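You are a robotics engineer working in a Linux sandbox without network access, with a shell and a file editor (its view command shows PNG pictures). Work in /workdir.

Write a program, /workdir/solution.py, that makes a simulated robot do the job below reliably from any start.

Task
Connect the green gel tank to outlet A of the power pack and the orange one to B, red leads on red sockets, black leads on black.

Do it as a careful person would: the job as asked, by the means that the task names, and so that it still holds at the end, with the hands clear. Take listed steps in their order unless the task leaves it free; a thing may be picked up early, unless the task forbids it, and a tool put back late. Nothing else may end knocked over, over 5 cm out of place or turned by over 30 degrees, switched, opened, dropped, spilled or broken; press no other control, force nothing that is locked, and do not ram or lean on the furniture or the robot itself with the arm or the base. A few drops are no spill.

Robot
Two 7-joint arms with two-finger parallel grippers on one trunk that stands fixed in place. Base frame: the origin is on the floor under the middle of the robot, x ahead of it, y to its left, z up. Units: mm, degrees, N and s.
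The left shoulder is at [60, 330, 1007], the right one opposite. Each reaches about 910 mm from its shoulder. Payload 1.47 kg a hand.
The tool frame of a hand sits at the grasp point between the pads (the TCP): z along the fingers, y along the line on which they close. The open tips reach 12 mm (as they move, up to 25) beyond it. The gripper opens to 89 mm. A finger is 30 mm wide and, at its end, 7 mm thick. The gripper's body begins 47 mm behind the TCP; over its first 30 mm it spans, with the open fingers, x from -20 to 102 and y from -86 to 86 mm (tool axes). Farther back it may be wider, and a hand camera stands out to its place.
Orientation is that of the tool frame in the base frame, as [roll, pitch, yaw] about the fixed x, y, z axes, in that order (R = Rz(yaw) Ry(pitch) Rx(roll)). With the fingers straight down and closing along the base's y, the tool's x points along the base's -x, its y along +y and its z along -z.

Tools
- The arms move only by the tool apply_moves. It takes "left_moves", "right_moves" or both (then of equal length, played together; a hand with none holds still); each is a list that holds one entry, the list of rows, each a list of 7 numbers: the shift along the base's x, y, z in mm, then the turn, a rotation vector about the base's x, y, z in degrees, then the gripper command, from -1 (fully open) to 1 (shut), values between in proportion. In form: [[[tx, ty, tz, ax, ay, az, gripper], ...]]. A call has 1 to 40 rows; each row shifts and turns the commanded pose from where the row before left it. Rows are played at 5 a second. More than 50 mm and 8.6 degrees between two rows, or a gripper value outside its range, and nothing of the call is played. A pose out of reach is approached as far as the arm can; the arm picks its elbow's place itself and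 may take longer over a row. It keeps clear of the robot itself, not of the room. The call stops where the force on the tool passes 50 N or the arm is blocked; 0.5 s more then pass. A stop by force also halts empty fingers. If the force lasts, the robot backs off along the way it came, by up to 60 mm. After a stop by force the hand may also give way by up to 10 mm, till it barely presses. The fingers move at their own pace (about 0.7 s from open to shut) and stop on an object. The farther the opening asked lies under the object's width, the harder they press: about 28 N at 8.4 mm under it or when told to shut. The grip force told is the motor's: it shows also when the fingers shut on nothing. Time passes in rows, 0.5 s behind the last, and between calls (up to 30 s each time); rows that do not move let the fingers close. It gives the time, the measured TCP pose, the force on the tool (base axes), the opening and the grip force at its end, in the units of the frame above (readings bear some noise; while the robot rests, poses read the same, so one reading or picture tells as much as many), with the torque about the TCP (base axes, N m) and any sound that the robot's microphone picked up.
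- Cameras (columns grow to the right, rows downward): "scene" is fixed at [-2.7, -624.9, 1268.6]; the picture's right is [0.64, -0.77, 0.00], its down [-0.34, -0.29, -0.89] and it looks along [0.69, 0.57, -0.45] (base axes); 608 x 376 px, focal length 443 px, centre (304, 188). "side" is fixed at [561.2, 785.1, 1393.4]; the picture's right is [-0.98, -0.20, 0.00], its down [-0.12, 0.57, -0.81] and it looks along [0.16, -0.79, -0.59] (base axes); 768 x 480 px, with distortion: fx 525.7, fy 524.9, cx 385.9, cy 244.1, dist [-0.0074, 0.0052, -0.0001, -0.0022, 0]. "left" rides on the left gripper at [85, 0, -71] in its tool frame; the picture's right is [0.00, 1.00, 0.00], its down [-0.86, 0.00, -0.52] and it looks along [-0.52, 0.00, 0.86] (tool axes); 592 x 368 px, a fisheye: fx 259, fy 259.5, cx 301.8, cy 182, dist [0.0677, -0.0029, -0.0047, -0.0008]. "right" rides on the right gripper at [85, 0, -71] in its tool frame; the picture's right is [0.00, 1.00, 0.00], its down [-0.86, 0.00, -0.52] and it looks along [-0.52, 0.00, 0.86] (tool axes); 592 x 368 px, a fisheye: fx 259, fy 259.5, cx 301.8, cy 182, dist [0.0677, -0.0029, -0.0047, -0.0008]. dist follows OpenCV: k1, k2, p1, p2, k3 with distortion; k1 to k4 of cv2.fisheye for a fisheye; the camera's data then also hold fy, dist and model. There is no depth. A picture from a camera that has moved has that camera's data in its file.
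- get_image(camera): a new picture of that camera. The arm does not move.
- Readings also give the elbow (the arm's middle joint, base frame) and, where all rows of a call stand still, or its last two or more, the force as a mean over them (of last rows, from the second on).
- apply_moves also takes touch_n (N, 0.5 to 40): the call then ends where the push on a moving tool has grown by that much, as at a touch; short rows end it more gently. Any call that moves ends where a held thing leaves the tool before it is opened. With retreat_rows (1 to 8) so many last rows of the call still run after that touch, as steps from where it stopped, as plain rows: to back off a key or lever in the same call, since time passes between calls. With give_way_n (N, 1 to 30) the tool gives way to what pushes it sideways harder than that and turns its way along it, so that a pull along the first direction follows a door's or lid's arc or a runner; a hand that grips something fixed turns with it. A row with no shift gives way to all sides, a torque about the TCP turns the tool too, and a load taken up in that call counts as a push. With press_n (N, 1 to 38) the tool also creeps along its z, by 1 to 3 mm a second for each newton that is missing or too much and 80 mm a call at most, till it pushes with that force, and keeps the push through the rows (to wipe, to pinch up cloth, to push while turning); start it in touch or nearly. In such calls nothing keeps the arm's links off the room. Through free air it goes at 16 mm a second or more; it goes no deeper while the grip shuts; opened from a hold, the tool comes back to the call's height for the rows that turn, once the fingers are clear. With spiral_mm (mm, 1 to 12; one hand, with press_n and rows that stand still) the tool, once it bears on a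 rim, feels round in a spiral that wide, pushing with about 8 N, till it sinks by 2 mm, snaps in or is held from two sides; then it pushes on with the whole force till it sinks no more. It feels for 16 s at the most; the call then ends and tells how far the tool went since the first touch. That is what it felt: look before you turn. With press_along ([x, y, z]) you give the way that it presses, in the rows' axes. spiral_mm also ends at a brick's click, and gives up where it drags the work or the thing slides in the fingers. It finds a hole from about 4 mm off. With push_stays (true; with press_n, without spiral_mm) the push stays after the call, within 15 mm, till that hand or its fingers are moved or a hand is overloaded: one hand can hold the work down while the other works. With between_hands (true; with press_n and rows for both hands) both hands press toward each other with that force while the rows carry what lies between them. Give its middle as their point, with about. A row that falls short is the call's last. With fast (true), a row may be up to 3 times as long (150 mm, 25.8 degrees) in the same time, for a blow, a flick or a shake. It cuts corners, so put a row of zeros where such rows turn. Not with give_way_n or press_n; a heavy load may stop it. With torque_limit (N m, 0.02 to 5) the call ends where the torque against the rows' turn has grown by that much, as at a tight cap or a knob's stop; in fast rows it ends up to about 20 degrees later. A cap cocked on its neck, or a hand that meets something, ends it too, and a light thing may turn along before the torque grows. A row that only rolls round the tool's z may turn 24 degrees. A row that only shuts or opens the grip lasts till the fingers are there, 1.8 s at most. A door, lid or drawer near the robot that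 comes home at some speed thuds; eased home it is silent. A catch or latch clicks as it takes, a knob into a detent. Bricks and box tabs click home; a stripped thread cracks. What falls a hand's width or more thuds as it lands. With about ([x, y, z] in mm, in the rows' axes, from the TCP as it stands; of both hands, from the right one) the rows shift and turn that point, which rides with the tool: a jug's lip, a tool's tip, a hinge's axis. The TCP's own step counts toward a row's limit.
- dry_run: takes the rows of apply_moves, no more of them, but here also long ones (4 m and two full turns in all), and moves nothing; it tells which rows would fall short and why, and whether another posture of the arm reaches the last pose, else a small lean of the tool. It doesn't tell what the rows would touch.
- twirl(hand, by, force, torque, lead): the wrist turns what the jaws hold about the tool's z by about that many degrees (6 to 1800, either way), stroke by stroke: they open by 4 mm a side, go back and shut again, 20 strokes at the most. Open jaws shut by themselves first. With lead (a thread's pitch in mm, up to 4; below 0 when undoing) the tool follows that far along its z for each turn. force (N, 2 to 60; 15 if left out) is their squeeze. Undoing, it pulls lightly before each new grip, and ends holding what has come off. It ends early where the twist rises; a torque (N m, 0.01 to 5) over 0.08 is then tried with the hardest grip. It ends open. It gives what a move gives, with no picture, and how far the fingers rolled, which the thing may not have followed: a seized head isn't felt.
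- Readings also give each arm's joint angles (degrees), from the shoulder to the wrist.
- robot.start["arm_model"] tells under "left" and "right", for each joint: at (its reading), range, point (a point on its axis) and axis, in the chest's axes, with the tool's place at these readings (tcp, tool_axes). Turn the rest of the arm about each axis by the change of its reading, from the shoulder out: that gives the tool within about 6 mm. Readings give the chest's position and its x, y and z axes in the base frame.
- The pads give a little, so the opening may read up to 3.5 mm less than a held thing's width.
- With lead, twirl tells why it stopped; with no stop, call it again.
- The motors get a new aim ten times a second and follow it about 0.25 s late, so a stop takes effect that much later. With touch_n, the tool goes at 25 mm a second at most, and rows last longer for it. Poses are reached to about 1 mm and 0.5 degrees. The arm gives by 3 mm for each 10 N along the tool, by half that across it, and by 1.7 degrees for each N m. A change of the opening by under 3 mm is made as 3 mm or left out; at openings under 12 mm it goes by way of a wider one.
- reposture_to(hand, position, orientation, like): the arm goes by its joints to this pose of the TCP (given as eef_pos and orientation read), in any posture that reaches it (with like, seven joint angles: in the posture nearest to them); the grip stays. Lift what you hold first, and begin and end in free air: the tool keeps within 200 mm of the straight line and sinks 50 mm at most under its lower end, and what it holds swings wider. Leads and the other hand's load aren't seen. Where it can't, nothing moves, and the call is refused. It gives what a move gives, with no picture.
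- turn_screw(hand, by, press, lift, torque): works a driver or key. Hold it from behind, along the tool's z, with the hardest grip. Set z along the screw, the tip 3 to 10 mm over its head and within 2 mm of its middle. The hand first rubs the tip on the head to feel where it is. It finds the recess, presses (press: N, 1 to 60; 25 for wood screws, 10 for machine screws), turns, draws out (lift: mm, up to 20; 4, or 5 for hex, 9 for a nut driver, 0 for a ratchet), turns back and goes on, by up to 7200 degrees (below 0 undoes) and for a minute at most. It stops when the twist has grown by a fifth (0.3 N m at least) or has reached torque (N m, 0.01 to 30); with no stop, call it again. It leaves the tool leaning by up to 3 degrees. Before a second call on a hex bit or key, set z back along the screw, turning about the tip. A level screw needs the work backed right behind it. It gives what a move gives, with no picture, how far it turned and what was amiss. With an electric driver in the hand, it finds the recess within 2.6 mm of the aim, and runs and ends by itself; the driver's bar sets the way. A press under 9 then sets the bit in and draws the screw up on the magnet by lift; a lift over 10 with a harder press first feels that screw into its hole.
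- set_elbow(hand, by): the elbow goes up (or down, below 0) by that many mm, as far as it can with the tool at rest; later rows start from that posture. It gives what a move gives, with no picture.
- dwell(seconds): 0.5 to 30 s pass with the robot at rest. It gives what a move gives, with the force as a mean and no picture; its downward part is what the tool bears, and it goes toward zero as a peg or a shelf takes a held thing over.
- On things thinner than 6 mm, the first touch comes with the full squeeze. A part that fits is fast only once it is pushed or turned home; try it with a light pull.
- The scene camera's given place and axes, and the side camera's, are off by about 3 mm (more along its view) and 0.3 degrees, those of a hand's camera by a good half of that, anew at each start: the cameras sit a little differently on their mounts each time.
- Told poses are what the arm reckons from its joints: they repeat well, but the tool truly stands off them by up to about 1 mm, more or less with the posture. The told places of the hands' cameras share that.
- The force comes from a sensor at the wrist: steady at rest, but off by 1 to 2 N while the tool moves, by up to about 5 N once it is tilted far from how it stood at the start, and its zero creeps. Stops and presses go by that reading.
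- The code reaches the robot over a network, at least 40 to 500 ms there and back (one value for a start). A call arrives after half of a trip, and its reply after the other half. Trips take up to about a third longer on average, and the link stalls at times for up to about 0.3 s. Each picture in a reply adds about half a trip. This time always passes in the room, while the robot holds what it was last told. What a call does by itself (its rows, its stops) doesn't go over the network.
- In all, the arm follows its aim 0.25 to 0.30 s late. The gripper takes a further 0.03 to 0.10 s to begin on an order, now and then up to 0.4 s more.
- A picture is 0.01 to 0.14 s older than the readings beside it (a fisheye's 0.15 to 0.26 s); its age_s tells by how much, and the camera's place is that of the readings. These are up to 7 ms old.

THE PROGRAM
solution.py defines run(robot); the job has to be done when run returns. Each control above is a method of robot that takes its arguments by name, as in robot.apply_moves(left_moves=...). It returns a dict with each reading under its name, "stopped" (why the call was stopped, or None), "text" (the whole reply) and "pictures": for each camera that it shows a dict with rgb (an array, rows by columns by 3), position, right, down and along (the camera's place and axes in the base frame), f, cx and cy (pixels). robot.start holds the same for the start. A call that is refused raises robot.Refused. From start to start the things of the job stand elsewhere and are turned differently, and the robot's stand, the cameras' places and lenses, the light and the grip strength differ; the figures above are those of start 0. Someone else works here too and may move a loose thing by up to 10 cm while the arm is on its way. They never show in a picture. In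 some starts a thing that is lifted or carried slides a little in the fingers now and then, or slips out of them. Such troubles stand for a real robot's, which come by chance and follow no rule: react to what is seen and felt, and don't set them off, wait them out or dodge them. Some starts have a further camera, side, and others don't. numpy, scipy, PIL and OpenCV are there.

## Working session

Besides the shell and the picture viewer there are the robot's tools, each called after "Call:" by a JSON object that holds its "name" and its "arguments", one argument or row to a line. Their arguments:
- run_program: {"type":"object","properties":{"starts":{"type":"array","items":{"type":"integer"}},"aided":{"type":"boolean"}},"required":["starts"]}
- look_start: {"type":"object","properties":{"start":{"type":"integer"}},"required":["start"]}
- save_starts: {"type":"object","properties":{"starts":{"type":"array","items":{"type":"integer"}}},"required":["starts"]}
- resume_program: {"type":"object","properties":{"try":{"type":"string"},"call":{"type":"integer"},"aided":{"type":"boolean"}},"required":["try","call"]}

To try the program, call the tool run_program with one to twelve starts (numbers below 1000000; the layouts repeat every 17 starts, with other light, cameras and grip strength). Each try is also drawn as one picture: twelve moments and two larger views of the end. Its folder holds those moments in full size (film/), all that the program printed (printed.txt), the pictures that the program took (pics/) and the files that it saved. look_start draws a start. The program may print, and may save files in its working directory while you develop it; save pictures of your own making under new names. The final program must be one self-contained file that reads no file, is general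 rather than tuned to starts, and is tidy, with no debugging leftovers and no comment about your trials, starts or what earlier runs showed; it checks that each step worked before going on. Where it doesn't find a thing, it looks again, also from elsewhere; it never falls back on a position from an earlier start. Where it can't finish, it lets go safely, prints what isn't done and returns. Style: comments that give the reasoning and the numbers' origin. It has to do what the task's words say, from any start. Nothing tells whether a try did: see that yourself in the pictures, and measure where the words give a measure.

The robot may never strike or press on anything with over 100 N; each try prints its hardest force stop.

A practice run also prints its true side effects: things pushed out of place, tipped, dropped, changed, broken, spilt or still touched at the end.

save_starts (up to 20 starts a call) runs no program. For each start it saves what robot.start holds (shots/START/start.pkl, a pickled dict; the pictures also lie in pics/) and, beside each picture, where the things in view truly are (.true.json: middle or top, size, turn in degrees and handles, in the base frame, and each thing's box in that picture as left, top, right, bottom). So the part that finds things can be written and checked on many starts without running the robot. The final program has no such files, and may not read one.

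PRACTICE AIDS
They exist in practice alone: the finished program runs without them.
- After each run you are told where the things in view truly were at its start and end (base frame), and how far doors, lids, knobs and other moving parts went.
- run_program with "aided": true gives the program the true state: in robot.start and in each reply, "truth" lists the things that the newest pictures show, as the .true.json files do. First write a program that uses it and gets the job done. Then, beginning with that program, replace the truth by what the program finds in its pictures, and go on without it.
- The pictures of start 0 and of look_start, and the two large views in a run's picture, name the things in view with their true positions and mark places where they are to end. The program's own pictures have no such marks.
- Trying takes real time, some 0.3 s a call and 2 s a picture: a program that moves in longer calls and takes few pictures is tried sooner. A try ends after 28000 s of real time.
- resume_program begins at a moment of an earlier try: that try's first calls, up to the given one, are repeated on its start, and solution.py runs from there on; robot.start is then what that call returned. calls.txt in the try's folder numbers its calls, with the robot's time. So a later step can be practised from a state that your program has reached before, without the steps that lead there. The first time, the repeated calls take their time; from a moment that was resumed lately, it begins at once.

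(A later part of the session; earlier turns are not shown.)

```bash
cd /workdir && cat src/30_hand.py src/40_bench.py
```

```text
# ---------------------------------------------------------------------------------------- moving

def tool_axes(angles):
    """The tool's axes for (heading, pitch, roll).

    At zero the fingers point down and tool x, the camera's side, lies along the heading.  Pitch
    raises tool x; roll turns about it and swings the fingers to the left."""
    heading, pitch, roll = angles
    return Rotation.from_euler('ZYX', [heading, -pitch, roll], degrees=True).as_matrix() * [1, -1, -1]


def turn_between(a, b):
    return Rotation.from_matrix(b @ a.T).as_rotvec(degrees=True)


class Link:
    """The robot and its latest reply, which holds the readings of both arms."""

    def __init__(self, robot):
        self.robot, self.reply = robot, robot.start

    def call(self, tool, **arguments):
        try:
            self.reply = getattr(self.robot, tool)(**arguments)
        except self.robot.Refused as refusal:
            raise Trouble(f'{tool} was refused ({refusal})') from None
        return self.reply


class Hand:
    """One arm.  Its heading counts whole turns, as the wrist cannot go round and round."""

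    # N m per radian, fitted to how the tool gives under known loads.
    JOINT_STIFFNESS = np.array([1400, 1200, 750, 750, 1000, 550, 1e9])

    def __init__(self, link, name):
        self.link, self.name, self.side = link, name, 1 if name == 'left' else -1
        self.model = link.reply['arm_model'][name]
        self.chest = np.array(link.reply['chest position'], float)
        self.shoulder = self.chest + self.model['point'][0]
        picture = link.reply['pictures'][name]
        self.mount = (self.axes.T @ (picture['position'] - self.tcp),
                      self.axes.T @ np.column_stack([picture[k] for k in ('right', 'down', 'along')]))
        self.camera_shift = np.zeros(3)
        self.opening = JAWS
        wound = self.bearing(self.tcp) + self.side * self.read('joint angles')[6]
        self.angles = np.array([wrap(heading_of(self.axes[:, 0]), wound), 0, 0])
        self.tip = None                 # of the held plug's pin, in the tool frame
        self.snapped = False

    def read(self, what):
        return np.array(self.link.reply[f'{self.name}_{what}'], float)

    @property
    def tcp(self):
        return self.read('eef_pos')

    @property
    def axes(self):
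        return Rotation.from_euler('xyz', self.read('orientation'), degrees=True).as_matrix()

    @property
    def wrench(self):
        return np.r_[self.read('wrist_force'), self.read('torque')]

    def bearing(self, point):
        """Heading from the shoulder to a point; the last joint turns 175 deg either way of it."""
        return heading_of(point - self.shoulder)

    def reaches(self, at, angles):
        """By the arm's model the wrist is 247 mm behind the TCP and 76 aside; it gets 649 far."""
        fingers = tool_axes(angles)[:, 2]
        offset = at - 247 * fingers - self.shoulder
        return np.hypot(offset @ fingers, norm(np.cross(offset, fingers)) - 76) < 638

    def within_reach(self, at, angles):
        """The place, drawn in toward the shoulder at its height as far as the arm needs."""
        at = np.array(at, float)
        while not self.reaches(at, angles) and norm((at - self.shoulder)[:2]) > 400:
            at -= 5 * toward(self.bearing(at))
        return at

    def look(self):
        picture = self.link.robot.get_image(camera=self.name)['pictures'][self.name]
        return View(picture, self.mount, self.camera_shift, float(self.read('gripper_width')))

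    def play(self, steps, **options):
        """Plays (shift, turn) steps and tells whether something stopped them."""
        rows = [[*map(float, step), 1 - 2 * self.opening / 89] for step in steps]
        for first in range(0, len(rows), 40):
            reply = self.link.call('apply_moves', **{f'{self.name}_moves': [rows[first:first + 40]]},
                                   **options)
            self.snapped |= 'snap' in str(reply.get('heard'))
            if reply['stopped']:
                return True
        return False

    def grip(self, opening):
        self.opening = opening
        self.play([np.zeros(6)])

    def press(self, push, **options):
        """Stands for two seconds, in which the robot builds up this push."""
        self.play([np.zeros(6)] * 10, press_n=norm(push), press_along=list(push / norm(push)),
                  **options)

    def travel(self, way, step, **options):
        """Follows (position, angles) waypoints, None for unchanged; tells whether it was stopped."""
        at, axes, angles = self.tcp, self.axes, self.angles
        steps, passed = [], [angles]
        for goal, goal_angles in way:
            goal = at if goal is None else np.array(goal, float)
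            goal_angles = angles if goal_angles is None else np.array(goal_angles, float)
            count = int(max(norm(goal - at) / step, np.abs(goal_angles - angles).sum() / 8)) + 1
            for between in np.linspace(angles, goal_angles, count + 1)[1:]:
                turn = turn_between(axes, tool_axes(between))
                parts = int(norm(turn) / 8.5) + 1
                steps += [np.r_[(goal - at) / count, turn] / parts] * parts
                axes = tool_axes(between)
                passed.append(between)
            at, angles = goal, goal_angles
        # A row at rest lets the arm catch up, since a picture is older than its reply.
        stopped = self.play(steps + [np.zeros(6)] * (not options), **options)
        astray = norm(turn_between(self.axes, axes)) > 6 or norm(self.tcp - at) > 15
        self.angles = angles if not stopped and not astray else \
            min(passed, key=lambda a: norm(turn_between(self.axes, tool_axes(a))))
        if astray and not stopped:
            raise Trouble('a pose is out of reach')
        return stopped

    def go(self, *way, step=40):
        """A move through free air."""
        if self.travel(way, step):
            raise Trouble(f'the {self.name} arm was stopped: {self.link.reply["stopped"]}')

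    def haul(self, *way):
        """A move on which a lead may catch; tells whether it got through.

        3.5 N at a corner would swing a tank round, and the reading drifts by half of that.  So a
        real pull is told by its easing when the hand gives way."""
        holding = self.holds_plug()
        for goal in way:
            for _ in range(8):
                before = self.wrench[:3]
                if not self.travel([goal], 10, touch_n=2):
                    break
                if holding and not self.holds_plug():
                    raise Trouble('the plug has slipped out')
                pull = self.wrench[:3]
                self.go((self.tcp + 12 * unit(pull - before), None))
                if norm(self.wrench[:3] - pull) > 0.9:
                    return False
            else:
                return False
        return True

    def feel(self, at, newtons=3, step=5):
        """A slow move that ends at a touch; tells whether there was one."""
        return self.travel([(at, None)], step, touch_n=newtons)

    def unwind(self, at, angles):
        """Goes by the joints into the plain posture: elbow on top and forearm not rolled.

        Left to itself the elbow drifts, and from there the wrist may fold the wrong way."""
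        bearing = self.bearing(at)
        like = [-self.side * bearing, 5, 0, 110, 0, 55, self.side * (angles[0] - bearing)]
        orientation = Rotation.from_matrix(tool_axes(angles)).as_euler('xyz', degrees=True)
        self.link.call('reposture_to', hand=self.name, position=[*map(float, at)],
                       orientation=[*map(float, orientation)], like=[*map(float, like)])
        if norm(turn_between(self.axes, tool_axes(angles))) > 6:
            raise Trouble('the arm did not get back into its plain posture')
        self.angles = np.array(angles, float)

    def compliance(self):
        """How far the tool gives (mm, deg) under a wrench (N, N m) in the present posture."""
        turn, shift, points, directions = np.eye(3), self.chest, [], []
        for point, axis, zero, angle in zip(*(np.array(self.model[k]) for k in ('point', 'axis', 'at')),
                                            self.read('joint angles')):
            points.append(turn @ point + shift)
            directions.append(turn @ axis)
            joint = Rotation.from_rotvec(axis * (angle - zero), degrees=True).as_matrix()
            turn, shift = turn @ joint, shift + turn @ (point - joint @ point)
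        jacobian = np.hstack([np.cross(directions, self.tcp - points) / 1000, directions]).T
        give = jacobian / self.JOINT_STIFFNESS @ jacobian.T * np.repeat([1000, 57.3], 3)[:, None]
        # The tool's own give: 0.29 mm/N along the fingers, 0.19 across, 1.66 deg per N m.
        give[:3, :3] += 0.19 * np.eye(3) + 0.10 * np.outer(self.axes[:, 2], self.axes[:, 2])
        give[3:, 3:] += 1.66 * np.eye(3)
        return give

    def bear(self, push, point, rest, advance=np.zeros(3)):
        """Makes a point of the tool push with just this force, square and with no side load.

        The arm gives about 1 mm/N, and not along the load: a plain push would bind a pin in its
        socket.  So the command leads by the give to come.  `rest` is the wrench in free air."""
        lever, square = self.axes @ point, tool_axes(self.angles)
        wanted = -np.r_[push, np.cross(lever / 1000, push)]
        step = self.compliance() @ (self.wrench - rest - wanted)
        step += np.r_[advance + lever - square @ point, turn_between(self.axes, square)]
        count = max(3, int(norm(step[:3]) / 4))
        return self.play([step / count] * count)

    def unload(self, point, rest):
        for _ in range(2):
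            self.bear(np.zeros(3), point, rest)

    def holds_plug(self):
        # The barrel is 12 mm thick; the pads give up to 3.5, and a cable beside it adds up to 3.
        return self.opening == 0 and 8.5 < self.read('gripper_width') < 15.5


# ------------------------------------------------------------------------------ where things are

Socket = namedtuple('Socket', 'tank colour on_pack')


def describe(socket):
    place = f'outlet {"AB"[socket.tank == "orange"]}' if socket.on_pack else f'the {socket.tank} tank'
    return f'{socket.colour} socket of {place}'


def lying_height(tilt):
    """How high a plug's middle is when it rests on its barrel's rims or on its 4 mm pin's tip."""
    sin, cos = np.sin(np.radians(tilt)), np.cos(np.radians(tilt))
    return max(ahead * sin + radius * cos
               for ahead, radius in ((TIP_TO_MIDDLE, 2), (13, PLUG_RADIUS), (-19, PLUG_RADIUS)))


def box_distance(points, pose, half, top):
    """How far points lie outside a box that stands on the table; below zero inside."""
    along, across = toward(pose.heading), toward(pose.heading + 90)
    out = np.column_stack([np.abs((points - pose.at) @ along) - half[0],
                           np.abs((points - pose.at) @ across) - half[1], points[:, 2] - top])
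    return np.linalg.norm(np.maximum(out, 0), axis=1) + np.minimum(out.max(axis=1), 0)


def gripper_points():
    """Points on the outside of the gripper, its jaws ready for a plug, in the tool frame."""
    points = [np.linspace(finger[k], finger[k + 4], 6)
              for finger in finger_points(JAWS) for k in range(len(finger) - 4)]
    points.append([(104, y, -69) for y in (-25, 25)] + [(-54, y, -84) for y in (-30, 30)])
    return np.vstack(points)            # the last are the camera and the box on the other side


class Bench:
    """What is known of the table, the pack, the tanks and the plugs that are in."""

    GRIPPER = gripper_points()

    def __init__(self):
        self.table = None
        self.pack = None
        self.tanks = {}
        self.seated = set()

    def level(self, point, height):
        return np.array([point[0], point[1], self.table + height])

    def mouth(self, socket):
        """The middle of a socket's mouth, and the way into it."""
        if socket.on_pack:
            inward, left = toward(self.pack.heading), toward(self.pack.heading + 90)
            at = self.pack.at - PACK_HALF[0] * inward + SOCKET_LEFT[socket[:2]] * left
            return self.level(at, SOCKET_HEIGHT), inward
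        tank = self.tanks[socket.tank]
        return self.level(tank.at + POST_ALONG[socket.colour] * toward(tank.heading), POST_TOP), -UP

    def clearance(self, points):
        """The least distance from these points to the pack, the tanks and the seated plugs."""
        boxes = [(self.pack, PACK_HALF, PACK_TOP)]
        for name, tank in self.tanks.items():
            boxes.append((tank, TANK_HALF, LID_TOP))
            for colour in POST_ALONG:
                post = Socket(name, colour, False)
                boxes.append((Pose(self.mouth(post)[0], tank.heading), (13, 13),
                              POST_TOP + 45 * (post in self.seated)))
        for socket in self.seated:
            if socket.on_pack:
                at, inward = self.mouth(socket)
                boxes.append((Pose(at - 21 * inward, self.pack.heading), (21, 6), SOCKET_HEIGHT + 6))
        return min(box_distance(points, pose, half, self.table + top).min()
                   for pose, half, top in boxes)

    def room(self, at, angles):
        return self.clearance(at + self.GRIPPER @ tool_axes(angles).T)

    def survey(self, views):
        """Finds both tanks, the pack between them and the table's height in a view of each side.

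        Gives the tanks' colours, or None."""
        def best_tank(view, names, heights):
            return max(((*find_tank(view, name, [*view.tcp[:2] + [80, 0], z], (280, 330)), name)
                        for name in names for z in heights), key=lambda found: found[0])

        # A lid has its true size only in a chart at its true height.
        lids = [best_tank(view, ('green', 'orange'), view.tcp[2] - np.arange(150, 330, 25))
                for view in views]
        names = [name for _, _, name in lids]
        if min(score for score, _, _ in lids) < 0.4 or names[0] == names[1]:
            return None
        # The two views of the pack's top then give the height to a few millimetres.
        top = (lids[0][1].at + lids[1][1].at) / 2 + (PACK_TOP - LID_TOP) * UP
        for _ in range(2):
            packs = [find_pack(view, top, (220, 200)) for view in views]
            top, miss = nearest_point(*((view.eye, pack.at) for view, (_, pack) in zip(views, packs)))
        if min(score for score, _ in packs) < 0.17 or miss > 12:
            return None
        self.table = top[2] - PACK_TOP
        self.pack = Pose(top, np.mean([pack.heading for _, pack in packs]))
        for view, name in zip(views, names):
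            self.tanks[name] = best_tank(view, [name], [self.table + LID_TOP])[1]
        return names

    def track_tank(self, view, name):
        """Follows a tank, which may have been moved by up to 10 cm; tells whether it was seen."""
        known = self.tanks[name]
        score, tank = find_tank(view, name, self.level(known.at, LID_TOP), (230, 180))
        if score > 0.4:
            self.tanks[name] = Pose(tank.at, known.heading + wrap(2 * (tank.heading - known.heading)) / 2)
        return score > 0.4

    def track_pack(self, view):
        score, pack = find_pack(view, self.level(self.pack.at, PACK_TOP), (190, 200))
        if score > 0.17:
            self.pack = pack
        return score > 0.17

    def free_plugs(self, view, middle, half):
        """Plugs in a level plane, without those that would lie behind something solid."""
        return [plug for plug in find_plugs(view, middle, half)
                if self.clearance(np.linspace(plug.at, view.eye, 60)[1:]) > 0]
```

```bash
cd /workdir && sed -n 1,290p src/50_worker.py
```

```text
# --------------------------------------------------------------------------------------- the job

class Worker:
    """A hand and its share of the job: the tank and the two leads on its side of the pack."""

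    TANK_ROLL = 55      # the fingers point this far inward at a post, clear of the arm's line
    HOVER = 25          # from nearer than this the pin hides the socket's ring
    HEEL = np.array([-14, 0, FINGERTIP])        # the fingertips' lower edge when they lean

    def __init__(self, hand, bench):
        self.hand, self.bench = hand, bench
        self.outward = hand.side * Y
        self.tank_name = None
        self.helper = None
        self.failed_spots = []
        self.lane = 165         # how far beside the tank's middle plugs are laid down
        self.rest = None        # the wrench in free air, while this hand holds the pack

    @property
    def tank(self):
        return self.bench.tanks[self.tank_name]

    def beside(self, ahead, aside, height):
        """A place counted from the tank's middle, outward from the pack, and from the table."""
        return self.bench.level(self.tank.at + ahead * X + aside * self.outward, height)

    # --------------------------------------------------------------------------------- looking

    def home_pose(self):
        """Beside the pack and over the leads: from there the camera sees all of its side."""
        if self.bench.pack is None:
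            return self.hand.chest + [540, 0, 30] + 320 * self.outward, (0, 20, 0)
        return self.bench.level(self.bench.pack.at - 175 * X + 320 * self.outward, 290), (0, 20, 0)

    def go_home(self):
        hand, (at, angles) = self.hand, self.home_pose()
        if norm(hand.tcp - at) > 5 or norm(hand.angles - angles) > 1:
            above = hand.within_reach([*hand.tcp[:2], max(hand.tcp[2], at[2] - 50)], hand.angles)
            # Pitching down before rolling back keeps the tool off the forearm's line, where the
            # wrist would flip.
            lowered = (hand.angles[0], min(hand.angles[1], 40), hand.angles[2])
            try:
                hand.go((above, None), ((2 * above + at) / 3, lowered), (at, angles))
            except Trouble:
                hand.unwind(at, angles)
        joints = hand.read('joint angles')
        if max(abs(joints[2]), abs(joints[4])) > 30 or abs(joints[6]) > 60:
            hand.unwind(at, angles)

    def check_camera(self):
        """Pitched by 36 deg the camera sees the fingertips against the light table under them."""
        hand = self.hand
        for ahead in (115, 175):
            hand.go((self.home_pose()[0] + ahead * X, (0, 36, 0)))
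            score, shift = find_camera_shift(hand.look(), float(hand.read('gripper_width')))
            if score > 0.4 and norm(shift) < 7:
                hand.camera_shift = shift
                break
        self.go_home()

    def feel_height(self):
        """Takes the table's height from a touch on the pack's top, which is sure to be bare."""
        hand, bench = self.hand, self.bench
        self.watch_pack()
        at = bench.level(bench.pack.at - 40 * X + 55 * self.outward, PACK_TOP + FINGERTIP)
        hand.go((at + 90 * UP, (0, 0, 0)), (at + 25 * UP, None))
        if hand.feel(at - 12 * UP, step=2):
            bench.table += hand.tcp[2] - at[2]
        self.go_home()

    def watch_pack(self):
        self.go_home()
        at, angles = self.home_pose()
        for nearer in (0, 70, 130):
            if nearer:
                self.hand.go((at + nearer * (X / 2 - self.outward), angles))
            if self.bench.track_pack(self.hand.look()):
                break

    def overviews(self):
        """Yields views of this side: from home, then from other places."""
        self.go_home()
        home, angles = self.home_pose()
        for ahead, aside in ((0, 0), (140, 40), (-30, 100), (10, -170)):
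            if ahead:
                self.hand.go((home + ahead * X + aside * self.outward, angles))
            view = self.hand.look()
            self.bench.track_tank(view, self.tank_name)
            self.bench.track_pack(view)
            yield view

    def plugs_in(self, view, height):
        """The free plugs on this side that lie on the table (height 0), a lid or the pack."""
        bench = self.bench
        middle = bench.level(view.tcp + 120 * X, height + PLUG_RADIUS)
        return [plug for plug in bench.free_plugs(view, middle, (260, 330))
                if (plug.at - bench.pack.at) @ self.outward > -PACK_HALF[1]
                and (not height or bench.clearance(plug.at[None] - 8 * UP) < 0)]

    def barest_lane(self, view, colour):
        """How far beside the tank's middle the least of the other colour's lead lies.

        Lanes begin where the open fingers clear the tank and end while the table surely goes on."""
        chart = Chart(view, self.beside(0, 160, 3), (130, 100), 1)
        red = cv2.dilate(np.uint8(excess(chart.red, chart.green) > 0.15), np.ones((5, 5))) > 0
        other = (chart.darkness(35) > 0.35) & (red != (colour == 'red'))
        clutter, plot = cv2.GaussianBlur(np.float32(other), (0, 0), 10), patch((-75, 15), (-15, 15), 1)
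        return min(range(125, 186, 5), key=lambda aside: abs(aside - 165) / 3000
                   + chart.read(clutter, plot, Pose(self.beside(0, aside, 3), 0)))

    def lead_order(self):
        """The lead next to the tank goes first, so that the other is not drawn across it."""
        plugs = [plug for plug in self.plugs_in(next(self.overviews()), 0) if plug.score > 0.6]
        inner = min(plugs, key=lambda plug: plug.at @ self.outward, default=None)
        return ('black', 'red') if inner and inner.colour == 'black' else ('red', 'black')

    # ---------------------------------------------------------------------------- taking a plug

    def grasp_pose(self, plug):
        """TCP and angles for a plug, and the room that they leave.

        Beside a tank the hand leans away about the plug's axis; past 20 deg the lower finger
        would stand on the table with the plug out of the jaws."""
        heading = wrap(plug.heading, self.hand.bearing(plug.at))
        corners = [(GRIP_BACK + x, y * (SNUG / 2 + 7), FINGERTIP) for x in (-15, 15) for y in (-1, 1)]
        options = []
        for pitch in (plug.tilt, 0):
            for roll in sorted(range(-20, 21, 2), key=abs):
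                angles = (heading, pitch, roll)
                axes = tool_axes(angles)
                depth = (lying_height(plug.tilt) + np.min(corners @ axes[2])) / axes[2, 2]
                at = plug.at - axes @ [-GRIP_BACK, 0, depth]
                room = self.bench.room(at, angles) if self.hand.reaches(at, angles) else -9
                options.append((at, angles, min(room, 4)))
        return max(options, key=lambda option: option[2])

    def failures_at(self, point):
        return sum(norm((point - spot)[:2]) < 15 for spot in self.failed_spots)

    def spot_plug(self, colour):
        """The handiest free plug of this colour.

        The lead's other plug gets dragged a little, so the one that is left should be the one with
        more room: farther from the tank, and from the table's edge beyond."""
        def cost(plug):
            _, (_, _, roll), room = self.grasp_pose(plug)
            return (-abs((plug.at - self.tank.at) @ self.outward - 190) + 500 * plug.crowd
                    + 30 * (4 - room) + 10 * max(abs(roll) - 14, 0)
                    + 1000 * max(0.7 - plug.score, 0) + 120 * self.failures_at(plug.at))

        for count, view in enumerate(self.overviews()):
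            if not count:
                self.lane = self.barest_lane(view, colour)
            for height in (0, LID_TOP, PACK_TOP):
                plugs = [plug for plug in self.plugs_in(view, height) if plug.colour == colour
                         and (plug.score > 0.7 or not self.failures_at(plug.at))]
                if plugs:
                    return min(plugs, key=cost)
        raise Trouble(f'no free {colour} plug was found')

    def view_plug(self, plug, aside, above):
        """A view from `aside` mm to the left of a plug's line."""
        hand = self.hand
        angles = (wrap(plug.heading, hand.bearing(plug.at)), 0, 0)
        at = plug.at + tool_axes(angles) @ [-25, -aside, -above]
        while self.bench.room(at, angles) < 20:
            at[2] += 10
        hand.go((hand.within_reach(at, angles), angles))
        return hand.look()

    def close_look(self, plug):
        """The plug as seen from above and from 40 deg aside, which tells its height and tilt.

        A plug lies tilted when its cable rises right behind it."""
        bench = self.bench
        for _ in range(2):
            top = self.view_plug(plug, 0, 115)
            seen = [other for other in bench.free_plugs(top, plug.at, (130, 130))
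                    if other.colour == plug.colour]
            if not seen:
                raise Trouble('the plug is not where it was seen')
            guess, plug = plug, min(seen, key=lambda other: norm(other.at - plug.at) - 20 * other.score)
            if norm(plug.at - guess.at) < 25:
                break
        # The side away from the tank and toward the robot is tried first.
        side = 1 if toward(plug.heading + 90) @ (self.outward - X) > 0 else -1
        for aside in (130 * side, -130 * side, 70 * side):
            fitted = fit_plug((top, self.view_plug(plug, aside, 95)), plug)
            if fitted and fitted.at[2] > bench.table - 3:
                # A cable that sinks to the table makes a level plug read up to 5 deg low.
                fitted = fitted._replace(tilt=0) if -9 < fitted.tilt < 3.5 else fitted
                # Lying on the table, it is at a height that is known better than it is seen.
                lying = bench.level(fitted.at, lying_height(fitted.tilt))
                return fitted._replace(at=top.onto(fitted.at, lying, UP)) \
                    if fitted.at[2] < lying[2] + 5 else fitted
        raise Trouble('two views of the plug do not agree')

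    def grasp(self, plug):
        """Takes the plug and lifts it; tells whether it sits deep and square enough."""
        hand = self.hand
        at, angles, room = self.grasp_pose(plug)
        if room < 0:
            raise Trouble('there is no room for the fingers at the plug')
        along, _, down = tool_axes(angles).T
        hand.go((at - 75 * down, angles))
        # What the fingertips touch is the table, or a cable that lies 4 mm thick on it.
        if hand.feel(at - 14 * down) or hand.feel(at + 6 * down, step=2) \
                and (at - hand.tcp) @ down > 8:
            raise Trouble('the fingers did not come down beside the plug')
        # With the jaws nearly shut, a finger that leans or stood on a cable may get lower.
        if (plug.at - hand.tcp) @ down > 21:
            hand.go((hand.tcp - 3 * down, None))
            hand.grip(SNUG)
            hand.feel(at + 6 * down, step=2)
        depth = (plug.at - hand.tcp) @ down + 0.5
        hand.grip(0)
        if not hand.holds_plug():
            raise Trouble('the fingers shut on no plug')
        hand.tip = np.array([-GRIP_BACK - TIP_TO_MIDDLE, 0, min(depth, FINGERTIP)])
        # Giving toward the cable keeps a lead that lies taut from pulling on its tank.
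        hand.go((hand.tcp - 6 * down, None), (hand.tcp - 45 * down + 15 * along, None), step=10)
        # Square, a plug shows 9 to 11 mm of its pin; 7 mm at 6 deg askew, which jams in a socket.
        return self.see_tip(hand.look(), 9) > 7.3 and depth < FINGERTIP - 1

    def see_tip(self, view, within):
        """Notes where the held pin's tip is; gives the length of pin seen, 0 for none."""
        if not self.hand.holds_plug():
            raise Trouble('the plug has slipped out')
        score, tip, length = find_tip(view, self.hand.tip, within)
        if score < 0.085:       # a pin gives 0.11 to 0.25, anything else under 0.06
            return 0
        self.hand.tip = tip
        return length

    def pick_up(self, colour):
        plug = self.spot_plug(colour)
        try:
            plug = self.close_look(plug)
            if not self.grasp(plug):
                raise Trouble('the plug sits badly in the fingers')
        except Trouble:
            self.failed_spots.append(plug.at)
            raise

    def put_down(self):
        """Lays the held plug in the lane, pin first, so that its cable trails flat behind it.

        If the lead catches on the way, the plug is laid down where it is."""
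        hand, level = self.hand, self.bench.level
        start = hand.within_reach(self.beside(80, self.lane, 50), (0, 0, 0))
        lifted = hand.within_reach(level(hand.tcp, max(hand.tcp[2] - self.bench.table, 170)), hand.angles)
        if hand.haul((lifted, None),
                     (self.beside(0, self.lane, 170), (0, min(hand.angles[1], 20), hand.angles[2])),
                     (start + 50 * UP, (0, 0, 0))):
            hand.feel(start, step=10)
            hand.feel(self.beside(-50, self.lane, 45), newtons=2.5, step=10)
        else:
            hand.go((None, (hand.angles[0], 0, 0)))
        hand.feel(level(hand.tcp, FINGERTIP - 5))

    # -------------------------------------------------------------------------------- carrying

    def plugging_pose(self, socket, gap):
        """TCP and angles that put the pin's tip `gap` in front of a socket."""
        mouth, inward = self.bench.mouth(socket)
        if socket.on_pack:
            angles = (self.bench.pack.heading - 180 * self.hand.side, 0, 0)
        else:
            angles = (0, 90, -self.TANK_ROLL * self.hand.side)
        return mouth - gap * inward - tool_axes(angles) @ self.hand.tip, angles

    def carry_to_tank(self, socket):
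        hand, (at, angles) = self.hand, self.plugging_pose(socket, 70)
        lifted = self.bench.level(hand.tcp, max(hand.tcp[2] - self.bench.table, 140))
        beside = self.bench.level(at + 110 * self.outward, 180)
        # Rolling first keeps the tool off the forearm's line, where the wrist would flip.
        hand.go((hand.within_reach(lifted, hand.angles), None),
                ((lifted + beside) / 2, (0, 20, angles[2])), (beside, (0, 80, angles[2])),
                (at, angles), step=25)

    def carry_to_pack(self, socket):
        """Lifts the lead until it hangs free, and brings it across the tank.

        Its slack lies round a corner of the tank and may catch under the lid's rim.  It comes off
        when lifted from beyond that corner, so the corners are tried in turn."""
        hand, level = self.hand, self.bench.level
        front = self.beside(-90, 75, 340)
        # Pitched, the hand reaches 140 mm farther.
        hand.go((level(hand.tcp, max(hand.tcp[2] - self.bench.table, 110)) + 30 * X, None),
```

```bash
cd /workdir && sed -n 290,540p src/50_worker.py; cat w/dev.py
```

```text
        hand.go((level(hand.tcp, max(hand.tcp[2] - self.bench.table, 110)) + 30 * X, None),
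                (self.beside(100, 130, 190), (0, 45, 0)), step=25)
        for ahead, aside in ((120, 130), (150, -70), (-150, 130)):
            low, high = (hand.within_reach(self.beside(ahead, aside, height), hand.angles)
                         for height in (200, 370))
            if hand.haul((low, None), (high, None), (front, None)):
                break
            # Toward the post the cable goes slack.
            hand.go((level((3 * hand.tcp + self.tank.at) / 4, 210), None), step=15)
        else:
            raise Trouble('the lead stays caught')
        hand.go((None, (0, 0, 0)))
        at, angles = self.plugging_pose(socket, 55)
        if not hand.haul((front - 20 * UP, (angles[0] * 0.75, 0, 0)),
                         (hand.within_reach(level(at, 190), angles), angles)):
            raise Trouble('the lead caught on the way to the pack')

    def approach(self, socket):
        """Comes to hover before the socket; gives the view from there and the hole in it."""
        hand, bench = self.hand, self.bench
        for attempt in range(3):
            if socket.on_pack:
                self.helper.watch_pack()
            elif attempt:
                at, angles = self.plugging_pose(socket, 60 + 25 * attempt)
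                hand.go((at - (40 + 40 * attempt) * tool_axes(angles)[:, 2], angles), step=20)
                bench.track_tank(hand.look(), socket.tank)
            # At the pack the hand comes down farther out, so the slack falls before the face.
            at, angles = self.plugging_pose(socket, self.HOVER + 20 * socket.on_pack)
            hand.go(([*at[:2], hand.tcp[2]], angles), step=20)
            if not hand.feel(at, newtons=4, step=10):
                found = self.aim(socket, bench.mouth(socket)[0])
                if found:
                    return found
            hand.go((bench.level(hand.tcp, 170), None), step=15)
        raise Trouble('the socket was not found')

    def aim(self, socket, hole):
        """Hovers before a hole until it is seen straight ahead; gives that view and the hole."""
        hand, inward = self.hand, self.bench.mouth(socket)[1]
        for _ in range(3):
            at = hole - self.HOVER * inward - tool_axes(hand.angles) @ hand.tip
            if norm(at - hand.tcp) > 2:
                hand.go((at, None), step=6)
            view = hand.look()
            if not self.see_tip(view, 8):
                raise Trouble('the pin is not seen between the fingers')
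            score, seen, colour = find_hole(view, hole, inward)
            if score < 0.1 or colour != socket.colour:
                return None
            if norm(seen - hole) < 5:
                return view, seen
            hole = seen
        return None

    # ------------------------------------------------------------------------------ plugging in

    def hold_pack(self):
        """Presses the pack down and forward: alone it slides at 12 N, less than a plug takes.

        The hand leans back toward its own side, behind the middle, to leave room for the other."""
        hand, bench = self.hand, self.bench
        angles, back = (-55 * hand.side, 40, 0), toward(bench.pack.heading)
        at = bench.level(bench.pack.at + 20 * back, PACK_TOP) - tool_axes(angles) @ self.HEEL
        hand.opening = 0
        self.rest = None
        hand.go((at + 120 * UP, angles), (at + 30 * UP, None))
        self.rest = hand.wrench
        if not hand.feel(at - 10 * UP, step=3):
            raise Trouble('the top of the pack was not felt')
        # An arm that has given by 35 mm counts as blocked, which limits the push far out.
        push = -32 * UP - 12 * back
        push *= min(1, 30 / norm(hand.compliance()[:3, :3] @ push))
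        for share in (0.5, 1):
            hand.bear(share * push, self.HEEL, self.rest)
        hand.press(push, push_stays=True)

    def release_pack(self):
        hand = self.hand
        if self.rest is not None:
            hand.unload(self.HEEL, self.rest)
        hand.opening = JAWS
        self.go_home()

    def depth(self, hole, inward):
        return (self.hand.tcp + self.hand.axes @ self.hand.tip - hole) @ inward

    def enter(self, view, hole, inward):
        """Brings the pin 4 mm into its socket; gives the hole and the wrench in free air."""
        hand = self.hand
        square = tool_axes(hand.angles)

        def before(point, gap):
            return point - gap * inward - square @ hand.tip

        # A touch 6 mm beside the hole tells how far the face is, which one picture cannot.
        beside = hole + 6 * square[:, 1]
        hand.go((before(beside, 10), None), step=8)
        if not hand.feel(before(beside, -12), newtons=2.5, step=1.5):
            raise Trouble('the pin met no face beside the socket')
        hole = view.onto(hole, hand.tcp + hand.axes @ hand.tip, inward)
        # The joints' play shows when they turn back, so the aim is trimmed on the way in.
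        hand.go((before(beside, 4), None), (before(hole, 9), None), step=4)
        for gap in (5.5, 2.5):
            hand.go((before(hole, gap), None))
        rest = hand.wrench
        hand.feel(before(hole, -5), newtons=4, step=1.5)
        for push in (5, 7):
            if self.depth(hole, inward) < 3.5:
                hand.bear(push * inward, hand.tip, rest, inward)
        if self.depth(hole, inward) < 3.5:
            hand.press(8 * inward, spiral_mm=5)
            hand.bear(4 * inward, hand.tip, rest, inward)
        if self.depth(hole, inward) < 3.5:
            hand.unload(hand.tip, rest)
            raise Trouble('the pin missed the socket')
        return hole, rest

    def push_home(self, hole, inward, rest):
        """Pushes no harder than it takes, 4 N more at each stall, till the plug snaps in."""
        hand = self.hand
        hand.snapped = False
        push, advance, depth = 3, 2.5, self.depth(hole, inward)
        # The spring only begins at 10 mm; before that, a hard push means that the pin is askew.
        while not hand.snapped and push < (42 if depth > 8.5 else 24) and depth < PIN + 3:
            if hand.bear(push * inward, hand.tip, rest, advance * inward):
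                break
            before, depth = depth, self.depth(hole, inward)
            if depth > before + 0.7 and (rest - hand.wrench)[:3] @ inward < push + 2:
                advance = 2.5
            else:
                push, advance = push + 4, 0.5
        hand.unload(hand.tip, rest)
        return hand.snapped

    def plug_in(self, socket):
        hand, inward = self.hand, self.bench.mouth(socket)[1]
        view, hole = self.approach(socket)
        for attempt in range(2):
            try:
                hole, rest = self.enter(view, hole, inward)
                try:
                    if socket.on_pack:
                        self.helper.hold_pack()
                    if self.push_home(hole, inward, rest):
                        self.bench.seated.add(socket)
                        hand.grip(JAWS)
                        return
                finally:
                    if socket.on_pack:
                        self.helper.release_pack()
                raise Trouble('the plug did not snap in')
            except Trouble:
                if socket in self.bench.seated:
                    raise
                hand.go((hand.tcp - (self.depth(hole, inward) + self.HOVER) * inward, None), step=4)
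                found = attempt < 1 and self.aim(socket, hole)
                if not found:
                    raise
                view, hole = found

    def withdraw(self, socket):
        """Draws the open fingers straight back off the plug, then out from under its cable."""
        hand, level = self.hand, self.bench.level
        back = -hand.axes[:, 2]
        hand.go((hand.tcp + 45 * back - 4 * self.bench.mouth(socket)[1], None), step=12)
        clear = level(hand.tcp, 200) if socket.on_pack else level(hand.tcp + 80 * back, 170)
        if not hand.haul((hand.within_reach(clear, hand.angles), None)):
            raise Trouble('a lead hangs on the fingers')
        self.go_home()

    def connect(self, socket):
        """Fills one socket, starting again from the table whenever a step fails."""
        self.failed_spots = []
        for _ in range(6):
            try:
                self.pick_up(socket.colour)
                (self.carry_to_pack if socket.on_pack else self.carry_to_tank)(socket)
                self.plug_in(socket)
                self.withdraw(socket)
            except Trouble as trouble:
                print(f'{describe(socket)}: {trouble}')
                self.recover()
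            if socket in self.bench.seated:
                return

    def recover(self):
        hand = self.hand
        try:
            if hand.holds_plug():
                self.put_down()
            hand.grip(JAWS)
            hand.go((hand.within_reach(hand.tcp - 50 * hand.axes[:, 2], hand.angles), None), step=15)
            self.go_home()
        except Trouble as trouble:
            print(f'While clearing the {hand.name} hand: {trouble}')

    def wire_tank(self):
        for colour in self.lead_order():
            post, outlet = (Socket(self.tank_name, colour, on_pack) for on_pack in (False, True))
            if post not in self.bench.seated:
                self.connect(post)
            if post in self.bench.seated and outlet not in self.bench.seated:
                self.connect(outlet)


def get_ready(workers, bench):
    """Sets the hands beside the work, checks their cameras and finds the bench's things."""
    def survey(shifts):
        for shift in shifts:
            for worker in workers:
                at, angles = worker.home_pose()
                worker.hand.go((at + shift, angles))
            names = bench.survey([worker.hand.look() for worker in workers])
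            if names:
                for worker, name in zip(workers, names):
                    worker.tank_name = name
                return True
        return False

    for worker in workers:
        x, _, z = worker.hand.tcp
        worker.hand.go(([x, worker.home_pose()[0][1], z + 20], None))
    if not survey(((0, 0, 0), (60, 0, 40), (-60, 80, 40), (0, -80, 40), (0, 80, 0))):
        raise Trouble('the tanks and the pack were not all found')
    for worker in workers:
        worker.check_camera()
    survey(((0, 0, 0), (-40, 0, 20)))
    min(workers, key=lambda worker: norm(worker.hand.shoulder - bench.pack.at)).feel_height()


def run(robot):
    link, bench = Link(robot), Bench()
    workers = [Worker(Hand(link, name), bench) for name in ('left', 'right')]
    workers[0].helper, workers[1].helper = workers[::-1]
    try:
        get_ready(workers, bench)
        for worker in sorted(workers, key=lambda worker: worker.tank_name):
            worker.wire_tank()
    except Trouble as trouble:
        print(f'Stopped: {trouble}.')
    missing = [describe(socket) for place in SOCKET_LEFT for on_pack in (False, True)
               if (socket := Socket(*place, on_pack)) not in bench.seated]
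    print('Not done: ' + '; '.join(missing) + '.' if missing else 'All eight plugs are in.')


# ======== development logging (never in the final build) ========
import pickle as _pk, time as _time, traceback as _tb, base64 as _b64
np.set_printoptions(precision=1, suppress=True, linewidth=250)
_log = open('log.txt', 'w', buffering=1)
_S = {'n': 0, 'calls': 0, 'truth': None, 'depth': 0, 'views': [], 'states': {}, 'W': []}
def _f(x):
    if isinstance(x, (Hand,)): return x.name
    if isinstance(x, (Worker,)): return x.hand.name
    if isinstance(x, (Bench,)): return ''
    if isinstance(x, View): return 'v%d' % x.n
    if isinstance(x, (float, np.floating)): return '%.2f' % x
    if isinstance(x, np.ndarray): return str(x).replace('  ', ' ')
    if isinstance(x, (tuple, list)): return '(' + ' '.join(_f(y) for y in x) + ')'
    return str(x)
def _w(*a): _log.write(' ' * _S['depth'] + ' '.join(_f(x) for x in a) + '\n')
def _plain(x):
    if isinstance(x, (np.ndarray, np.generic)): return ('A', x.tolist())
    if isinstance(x, tuple) and hasattr(x, '_fields'): return ('N', type(x).__name__, [_plain(y) for y in x])
    if isinstance(x, dict): return ('D', {k: _plain(v) for k, v in x.items()})
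    if isinstance(x, (tuple, list, set)): return ('L', type(x).__name__, [_plain(y) for y in x])
    return ('V', x)
def _back(x):
    if x[0] == 'A': return np.array(x[1]) if isinstance(x[1], list) else x[1]
    if x[0] == 'N': return globals()[x[1]](*[_back(y) for y in x[2]])
    if x[0] == 'D': return {k: _back(v) for k, v in x[1].items()}
    if x[0] == 'L': return {'tuple': tuple, 'list': list, 'set': set}[x[1]](_back(y) for y in x[2])
    return x[1]
def _state(w):
    W = sorted([w, w.helper], key=lambda w: w.hand.name)
    keep = lambda o, skip: {k: v for k, v in vars(o).items() if k not in skip}
    _S['states'][_S['calls']] = _plain(dict(bench=keep(w.bench, ()), hands=[keep(w.hand, ('link',)) for w in W], workers=[keep(w, ('hand', 'bench', 'helper')) for w in W]))
    _pk.dump(_S['states'], open('states.pkl', 'wb'))
def _restore(robot, st):
    st = _back(st); link = Link(robot); bench = Bench(); vars(bench).update(st['bench']); W = []
    for h, w in zip(st['hands'], st['workers']):
        hand = Hand.__new__(Hand); vars(hand).update(h); hand.link = link
        k = Worker(hand, bench); vars(k).update(w); W.append(k)
    W[0].helper, W[1].helper = W[::-1]
    return W, bench
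def _wrap(owner, name, enter=False):
    fn = getattr(owner, name) if owner else globals()[name]
    def g(*a, **k):
        if enter:
            _w('>', name, *a, 'call', _S['calls']); _S['depth'] += 1
            if isinstance(a[0], Worker): _state(a[0])
        try:
            r = fn(*a, **k)
        except Exception as e:
            if not getattr(e, 'seen', 0):
                e.seen = 1; _w('!!', name, repr(e), 'at', _S['calls'], '' if isinstance(e, Trouble) else _tb.format_exc())
            raise
        finally:
            if enter: _S['depth'] -= 1
        if not enter:
            if not (name == 'find_plugs' and len(a) > 3 and a[2] == (70, 70)): _w('=', name, *a, '->', r)
        elif r is not None: _w('<', name, r)
        return r
    if owner: setattr(owner, name, g)
    else: globals()[name] = g
for _n in [n for n in list(globals()) if n.startswith('find_')] + ['fit_plug']: _wrap(None, _n)
for _n in 'wire_tank lead_order connect pick_up spot_plug close_look grasp carry_to_tank carry_to_pack approach hold_pack release_pack enter push_home put_down withdraw recover feel_height lanes tug regrip free_spot inspect rescue'.split():
    if hasattr(Worker, _n): _wrap(Worker, _n, True)
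_wrap(Hand, 'unwind'); _wrap(Hand, 'haul'); _wrap(Worker, 'barest_lane')
_play, _look = Hand.play, Hand.look
def _p(self, steps, **o):
    r = _play(self, steps, **o); L = self.link.reply; ot = 'right' if self.name == 'left' else 'left'; F = np.array(L[ot + '_wrist_force'])
    _w('m%d' % _S['calls'], self.name[0], 't%.0f' % L['t'], len(steps), self.tcp, 'F', self.wrench[:3], 'w', '%.1f' % self.read('gripper_width'), *(['O', F, np.array(L[ot + '_eef_pos'])] if norm(F) > 12 else []), 'J', np.round(self.read('joint angles')).astype(int), *[k for k in o if k in ('spiral_mm', 'push_stays')], 'TOUCH' if 'changed by' in (L['stopped'] or '') else (L['stopped'] or '')[:120], L.get('heard') or '')
    return r
def _l(self):
    v = _look(self); _S['n'] += 1; v.n = _S['n']
    _S['views'].append(dict(n=v.n, hand=self.name, mount=self.mount, shift=self.camera_shift, width=float(self.read('gripper_width')), truth=_S['truth'], tip=self.tip, call=_S['calls']))
    _pk.dump(_S['views'], open('views.pkl', 'wb'))
    T = _S['truth'] or []
    _w('v%d' % v.n, self.name, *[(t['name'][0], np.array(t['centre']).astype(int), int(t['yaw']), int(t['tilt'])) for t in T if 'plug' in t['name'] and norm(t['centre'] - v.tcp) < 420])
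    if self.holds_plug():
        P = [t for t in T if 'plug' in t['name']]
        if P:
            t = min(P, key=lambda t: norm(t['centre'] - v.tcp)); _w('  held truth centre in tool', v.tool.T @ (t['centre'] - v.tcp), 'tilt', t['tilt'])
    return v
Hand.play, Hand.look = _p, _l
class _R:
    def __init__(s, r): s.r = r; s.start = r.start; s.Refused = r.Refused
    def __getattr__(s, n):
        def g(**k):
            _S['calls'] += 1; r = getattr(s.r, n)(**k)
            if n == 'get_image': _S['truth'] = r.pop('truth', None)
            else: r.pop('truth', None)
            return r
        return g
_run = run
def run(robot):
    t = _time.time()
    try: _run(_R(robot))
    except Exception: _w(_tb.format_exc()); print(_tb.format_exc()[-600:])
    _w('real', _time.time() - t)
```

```bash
cd /workdir; cat w/ed.py w/dv.py w/t11.py w/ev.py w/lg.py w/vm.py; ls runs w
```

```text
class Ed:
    def __init__(s,n): s.p='/workdir/src/'+n; s.s=open(s.p).read()
    def rep(s,a,b):
        assert s.s.count(a)==1,(s.s.count(a),a); s.s=s.s.replace(a,b)
    def between(s,a,b,new):
        assert s.s.count(a)==1,(s.s.count(a),a)
        i=s.s.index(a); j=s.s.index(b,i) if b else len(s.s); s.s=s.s[:i]+new+s.s[j:]
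    def save(s): open(s.p,'w').write(s.s)
import sys,pickle,glob,numpy as np,cv2,time
exec(open('/workdir/src/10_head.py').read()+open('/workdir/src/20_see.py').read())
def mount_of(s,h):
    p=s['pictures'][h];R=Rotation.from_euler('xyz',s[h+'_orientation'],degrees=True).as_matrix()
    return R.T@(p['position']-np.array(s[h+'_eef_pos'])),R.T@np.column_stack([p[k] for k in('right','down','along')])
def view(f,w):
    r=pickle.load(open(f,'rb'));h=list(r['pictures'])[0];st=int(f.split('_start')[1].split('/')[0])%17
    return View(r['pictures'][h],mount_of(pickle.load(open(f'/workdir/shots/{st}/start.pkl','rb')),h),np.zeros(3),w),r['truth']
def show(ch,g=1): return np.clip(np.dstack([ch.blue,ch.green,ch.red])*g,0,255).astype(np.uint8)
import json
def views(run):
    """[(View, meta)] of a dev run such as 009_1"""
    d='/workdir/runs/'+run.replace('_','_start');M=pickle.load(open(d+'/views.pkl','rb'))
    F=[f for f in sorted(glob.glob(d+'/pics/*.png'),key=lambda f:int(f.split('/')[-1].split('_')[0])) if not f.split('/')[-1].startswith('000') and ('left' in f or 'right' in f)]
    F=F[len(F)-len(M):]
    def get(n):
        m=M[n-1];f=F[n-1];p=json.load(open(f[:-4]+'.json'));p['rgb']=cv2.imread(f)[:,:,::-1]
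        return View(p,m['mount'],m['shift'],m['width']),m
    return get,M
import sys,re; sys.path.insert(0,'/workdir/w')
from dv import *
ims=[]
for r in '20 21 22 23 24 25 26 28 29 31 32 33'.split():
    get,M=views('013_'+r); o=[]
    for l in open(f'/workdir/runs/013_start{r}/log.txt').read().split('> lead_order')[2:]:
        n=int(re.search(r' v(\d+) ',l)[1]); v,m=get(n); sd=1 if m['hand']=='left' else -1
        c=np.array(re.search(r'find_tank .*?-> \(\S+ \(\[(.*?)\]',l)[1].split(),float); c[2]=740
        st=c+100*sd*Y
        ch=Chart(v,st+170*sd*Y,(170,170),1,(X,sd*Y)); im=np.ascontiguousarray(show(ch,1.2)[::-1])
        p=np.median(np.log(ch.green[50:290]),axis=0); p-=p[20]
        cv2.polylines(im,[np.int32(np.c_[np.arange(len(p)),250-p*100])],False,(0,255,255)); cv2.putText(im,r,(3,14),0,.5,(0,255,255),1); ims.append(im)
cv2.imwrite('/workdir/w/m.png',np.vstack([np.hstack(ims[i:i+4]) for i in range(0,12,4)]))
import sys,re
# ev.py RUN_START... : steps and troubles with call numbers
for r in sys.argv[1:]:
    out=[]
    for l in open(f'/workdir/runs/{r.replace("_","_start")}/log.txt'):
        m=re.search(r'> connect \w+ \((\w)\w+ (\w)\w+ (\w+)\) call (\d+)',l)
        if m: out.append(f"|{m[1]}{m[2]}{'P' if m[3]=='True' else 'T'}@{m[4]}")
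        m=re.search(r"!! (\w+) \w+\(.(.{0,28}).* at (\d+)",l)
        if m: out.append(f'{m[1]}:{m[2]}@{m[3]};')
        if 'spiral_mm' in l: out.append('spiral@'+l.split()[0])
        m=re.search(r'> (tug|regrip|rescue) .*call (\d+)',l)
        if m: out.append(m[1]+'@'+m[2])
        if l.startswith('real'): out.append(l.strip())
    print(r,' '.join(out))
import sys,re
# lg.py RUN_START first last : compact log lines between calls
L=open(f'/workdir/runs/{sys.argv[1].replace("_","_start")}/log.txt').read().split('\n');a,b=int(sys.argv[2]),int(sys.argv[3]);c=0
W=int(sys.argv[4]) if len(sys.argv)>4 else 150
for l in L:
    m=re.search(r'^ *m(\d+) |call (\d+)$',l)
    if m: c=int(m.group(1) or m.group(2))
    if a<=c<=b and 'go_home' not in l:
        l=re.sub(r' +',' ',l.strip()).replace('[ ','[').replace(' ]',']').replace('hand): the force on the tool changed by as much as','TOUCH').replace('hand): ','')
        print(l[:W])
import sys,pickle,glob,cv2,numpy as np
sys.path.insert(0,'/workdir/w')
from mont import mont
# vm.py cols scale RUN_START:n,n,...
ims=[]
for a in sys.argv[3:]:
    r,ns=a.split(':');d='/workdir/runs/'+r.replace('_','_start');F=[f for f in sorted(glob.glob(d+'/pics/*.png'),key=lambda f:int(f.split('/')[-1].split('_')[0])) if not f.split('/')[-1].startswith('000') and ('left' in f or 'right' in f)]
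    for n in ns.split(','):
        im=cv2.imread(F[int(n)-1]);cv2.putText(im,f'{r} v{n}',(5,15),0,0.5,(0,255,255),1);ims.append(im)
mont(ims,'/workdir/w/m.png',int(sys.argv[1]),float(sys.argv[2]),1.2)
runs:
002_start0
003_start0
004_start0
005_start0
006_start0
007_start3
008_start1
008_start10
008_start11
008_start12
008_start14
008_start15
008_start16
008_start2
008_start4
008_start6
008_start7
008_start9
009_start1
009_start10
009_start12
009_start2
010_start1
011_start0
011_start1
011_start10
011_start12
011_start13
011_start2
012_start0
012_start12
012_start13
012_start2
013_start20
013_start21
013_start22
013_start23
013_start24
013_start25
013_start26
013_start28
013_start29
013_start31
013_start32
013_start33

w:
arm0.py
dev.py
dv.py
ed.py
ev.py
extra.py
geo.py
holes.py
ins.py
kin.py
lg.py
m.png
m1.png
mont.py
mot.py
o.txt
ov.py
ov_left0.png
ov_left1.png
ov_right0.png
ov_right1.png
ov_scene0.png
ov_scene1.png
pk.py
pm.py
push.py
push2.py
res.py
src_009
src_011
src_013
strips.py
t1.py
t10.py
t11.py
t2.py
t3.py
t4.py
t5.py
t6.py
t7.py
t8.py
t9.py
tip2.py
tip3.py
vm.py
x1.py
```

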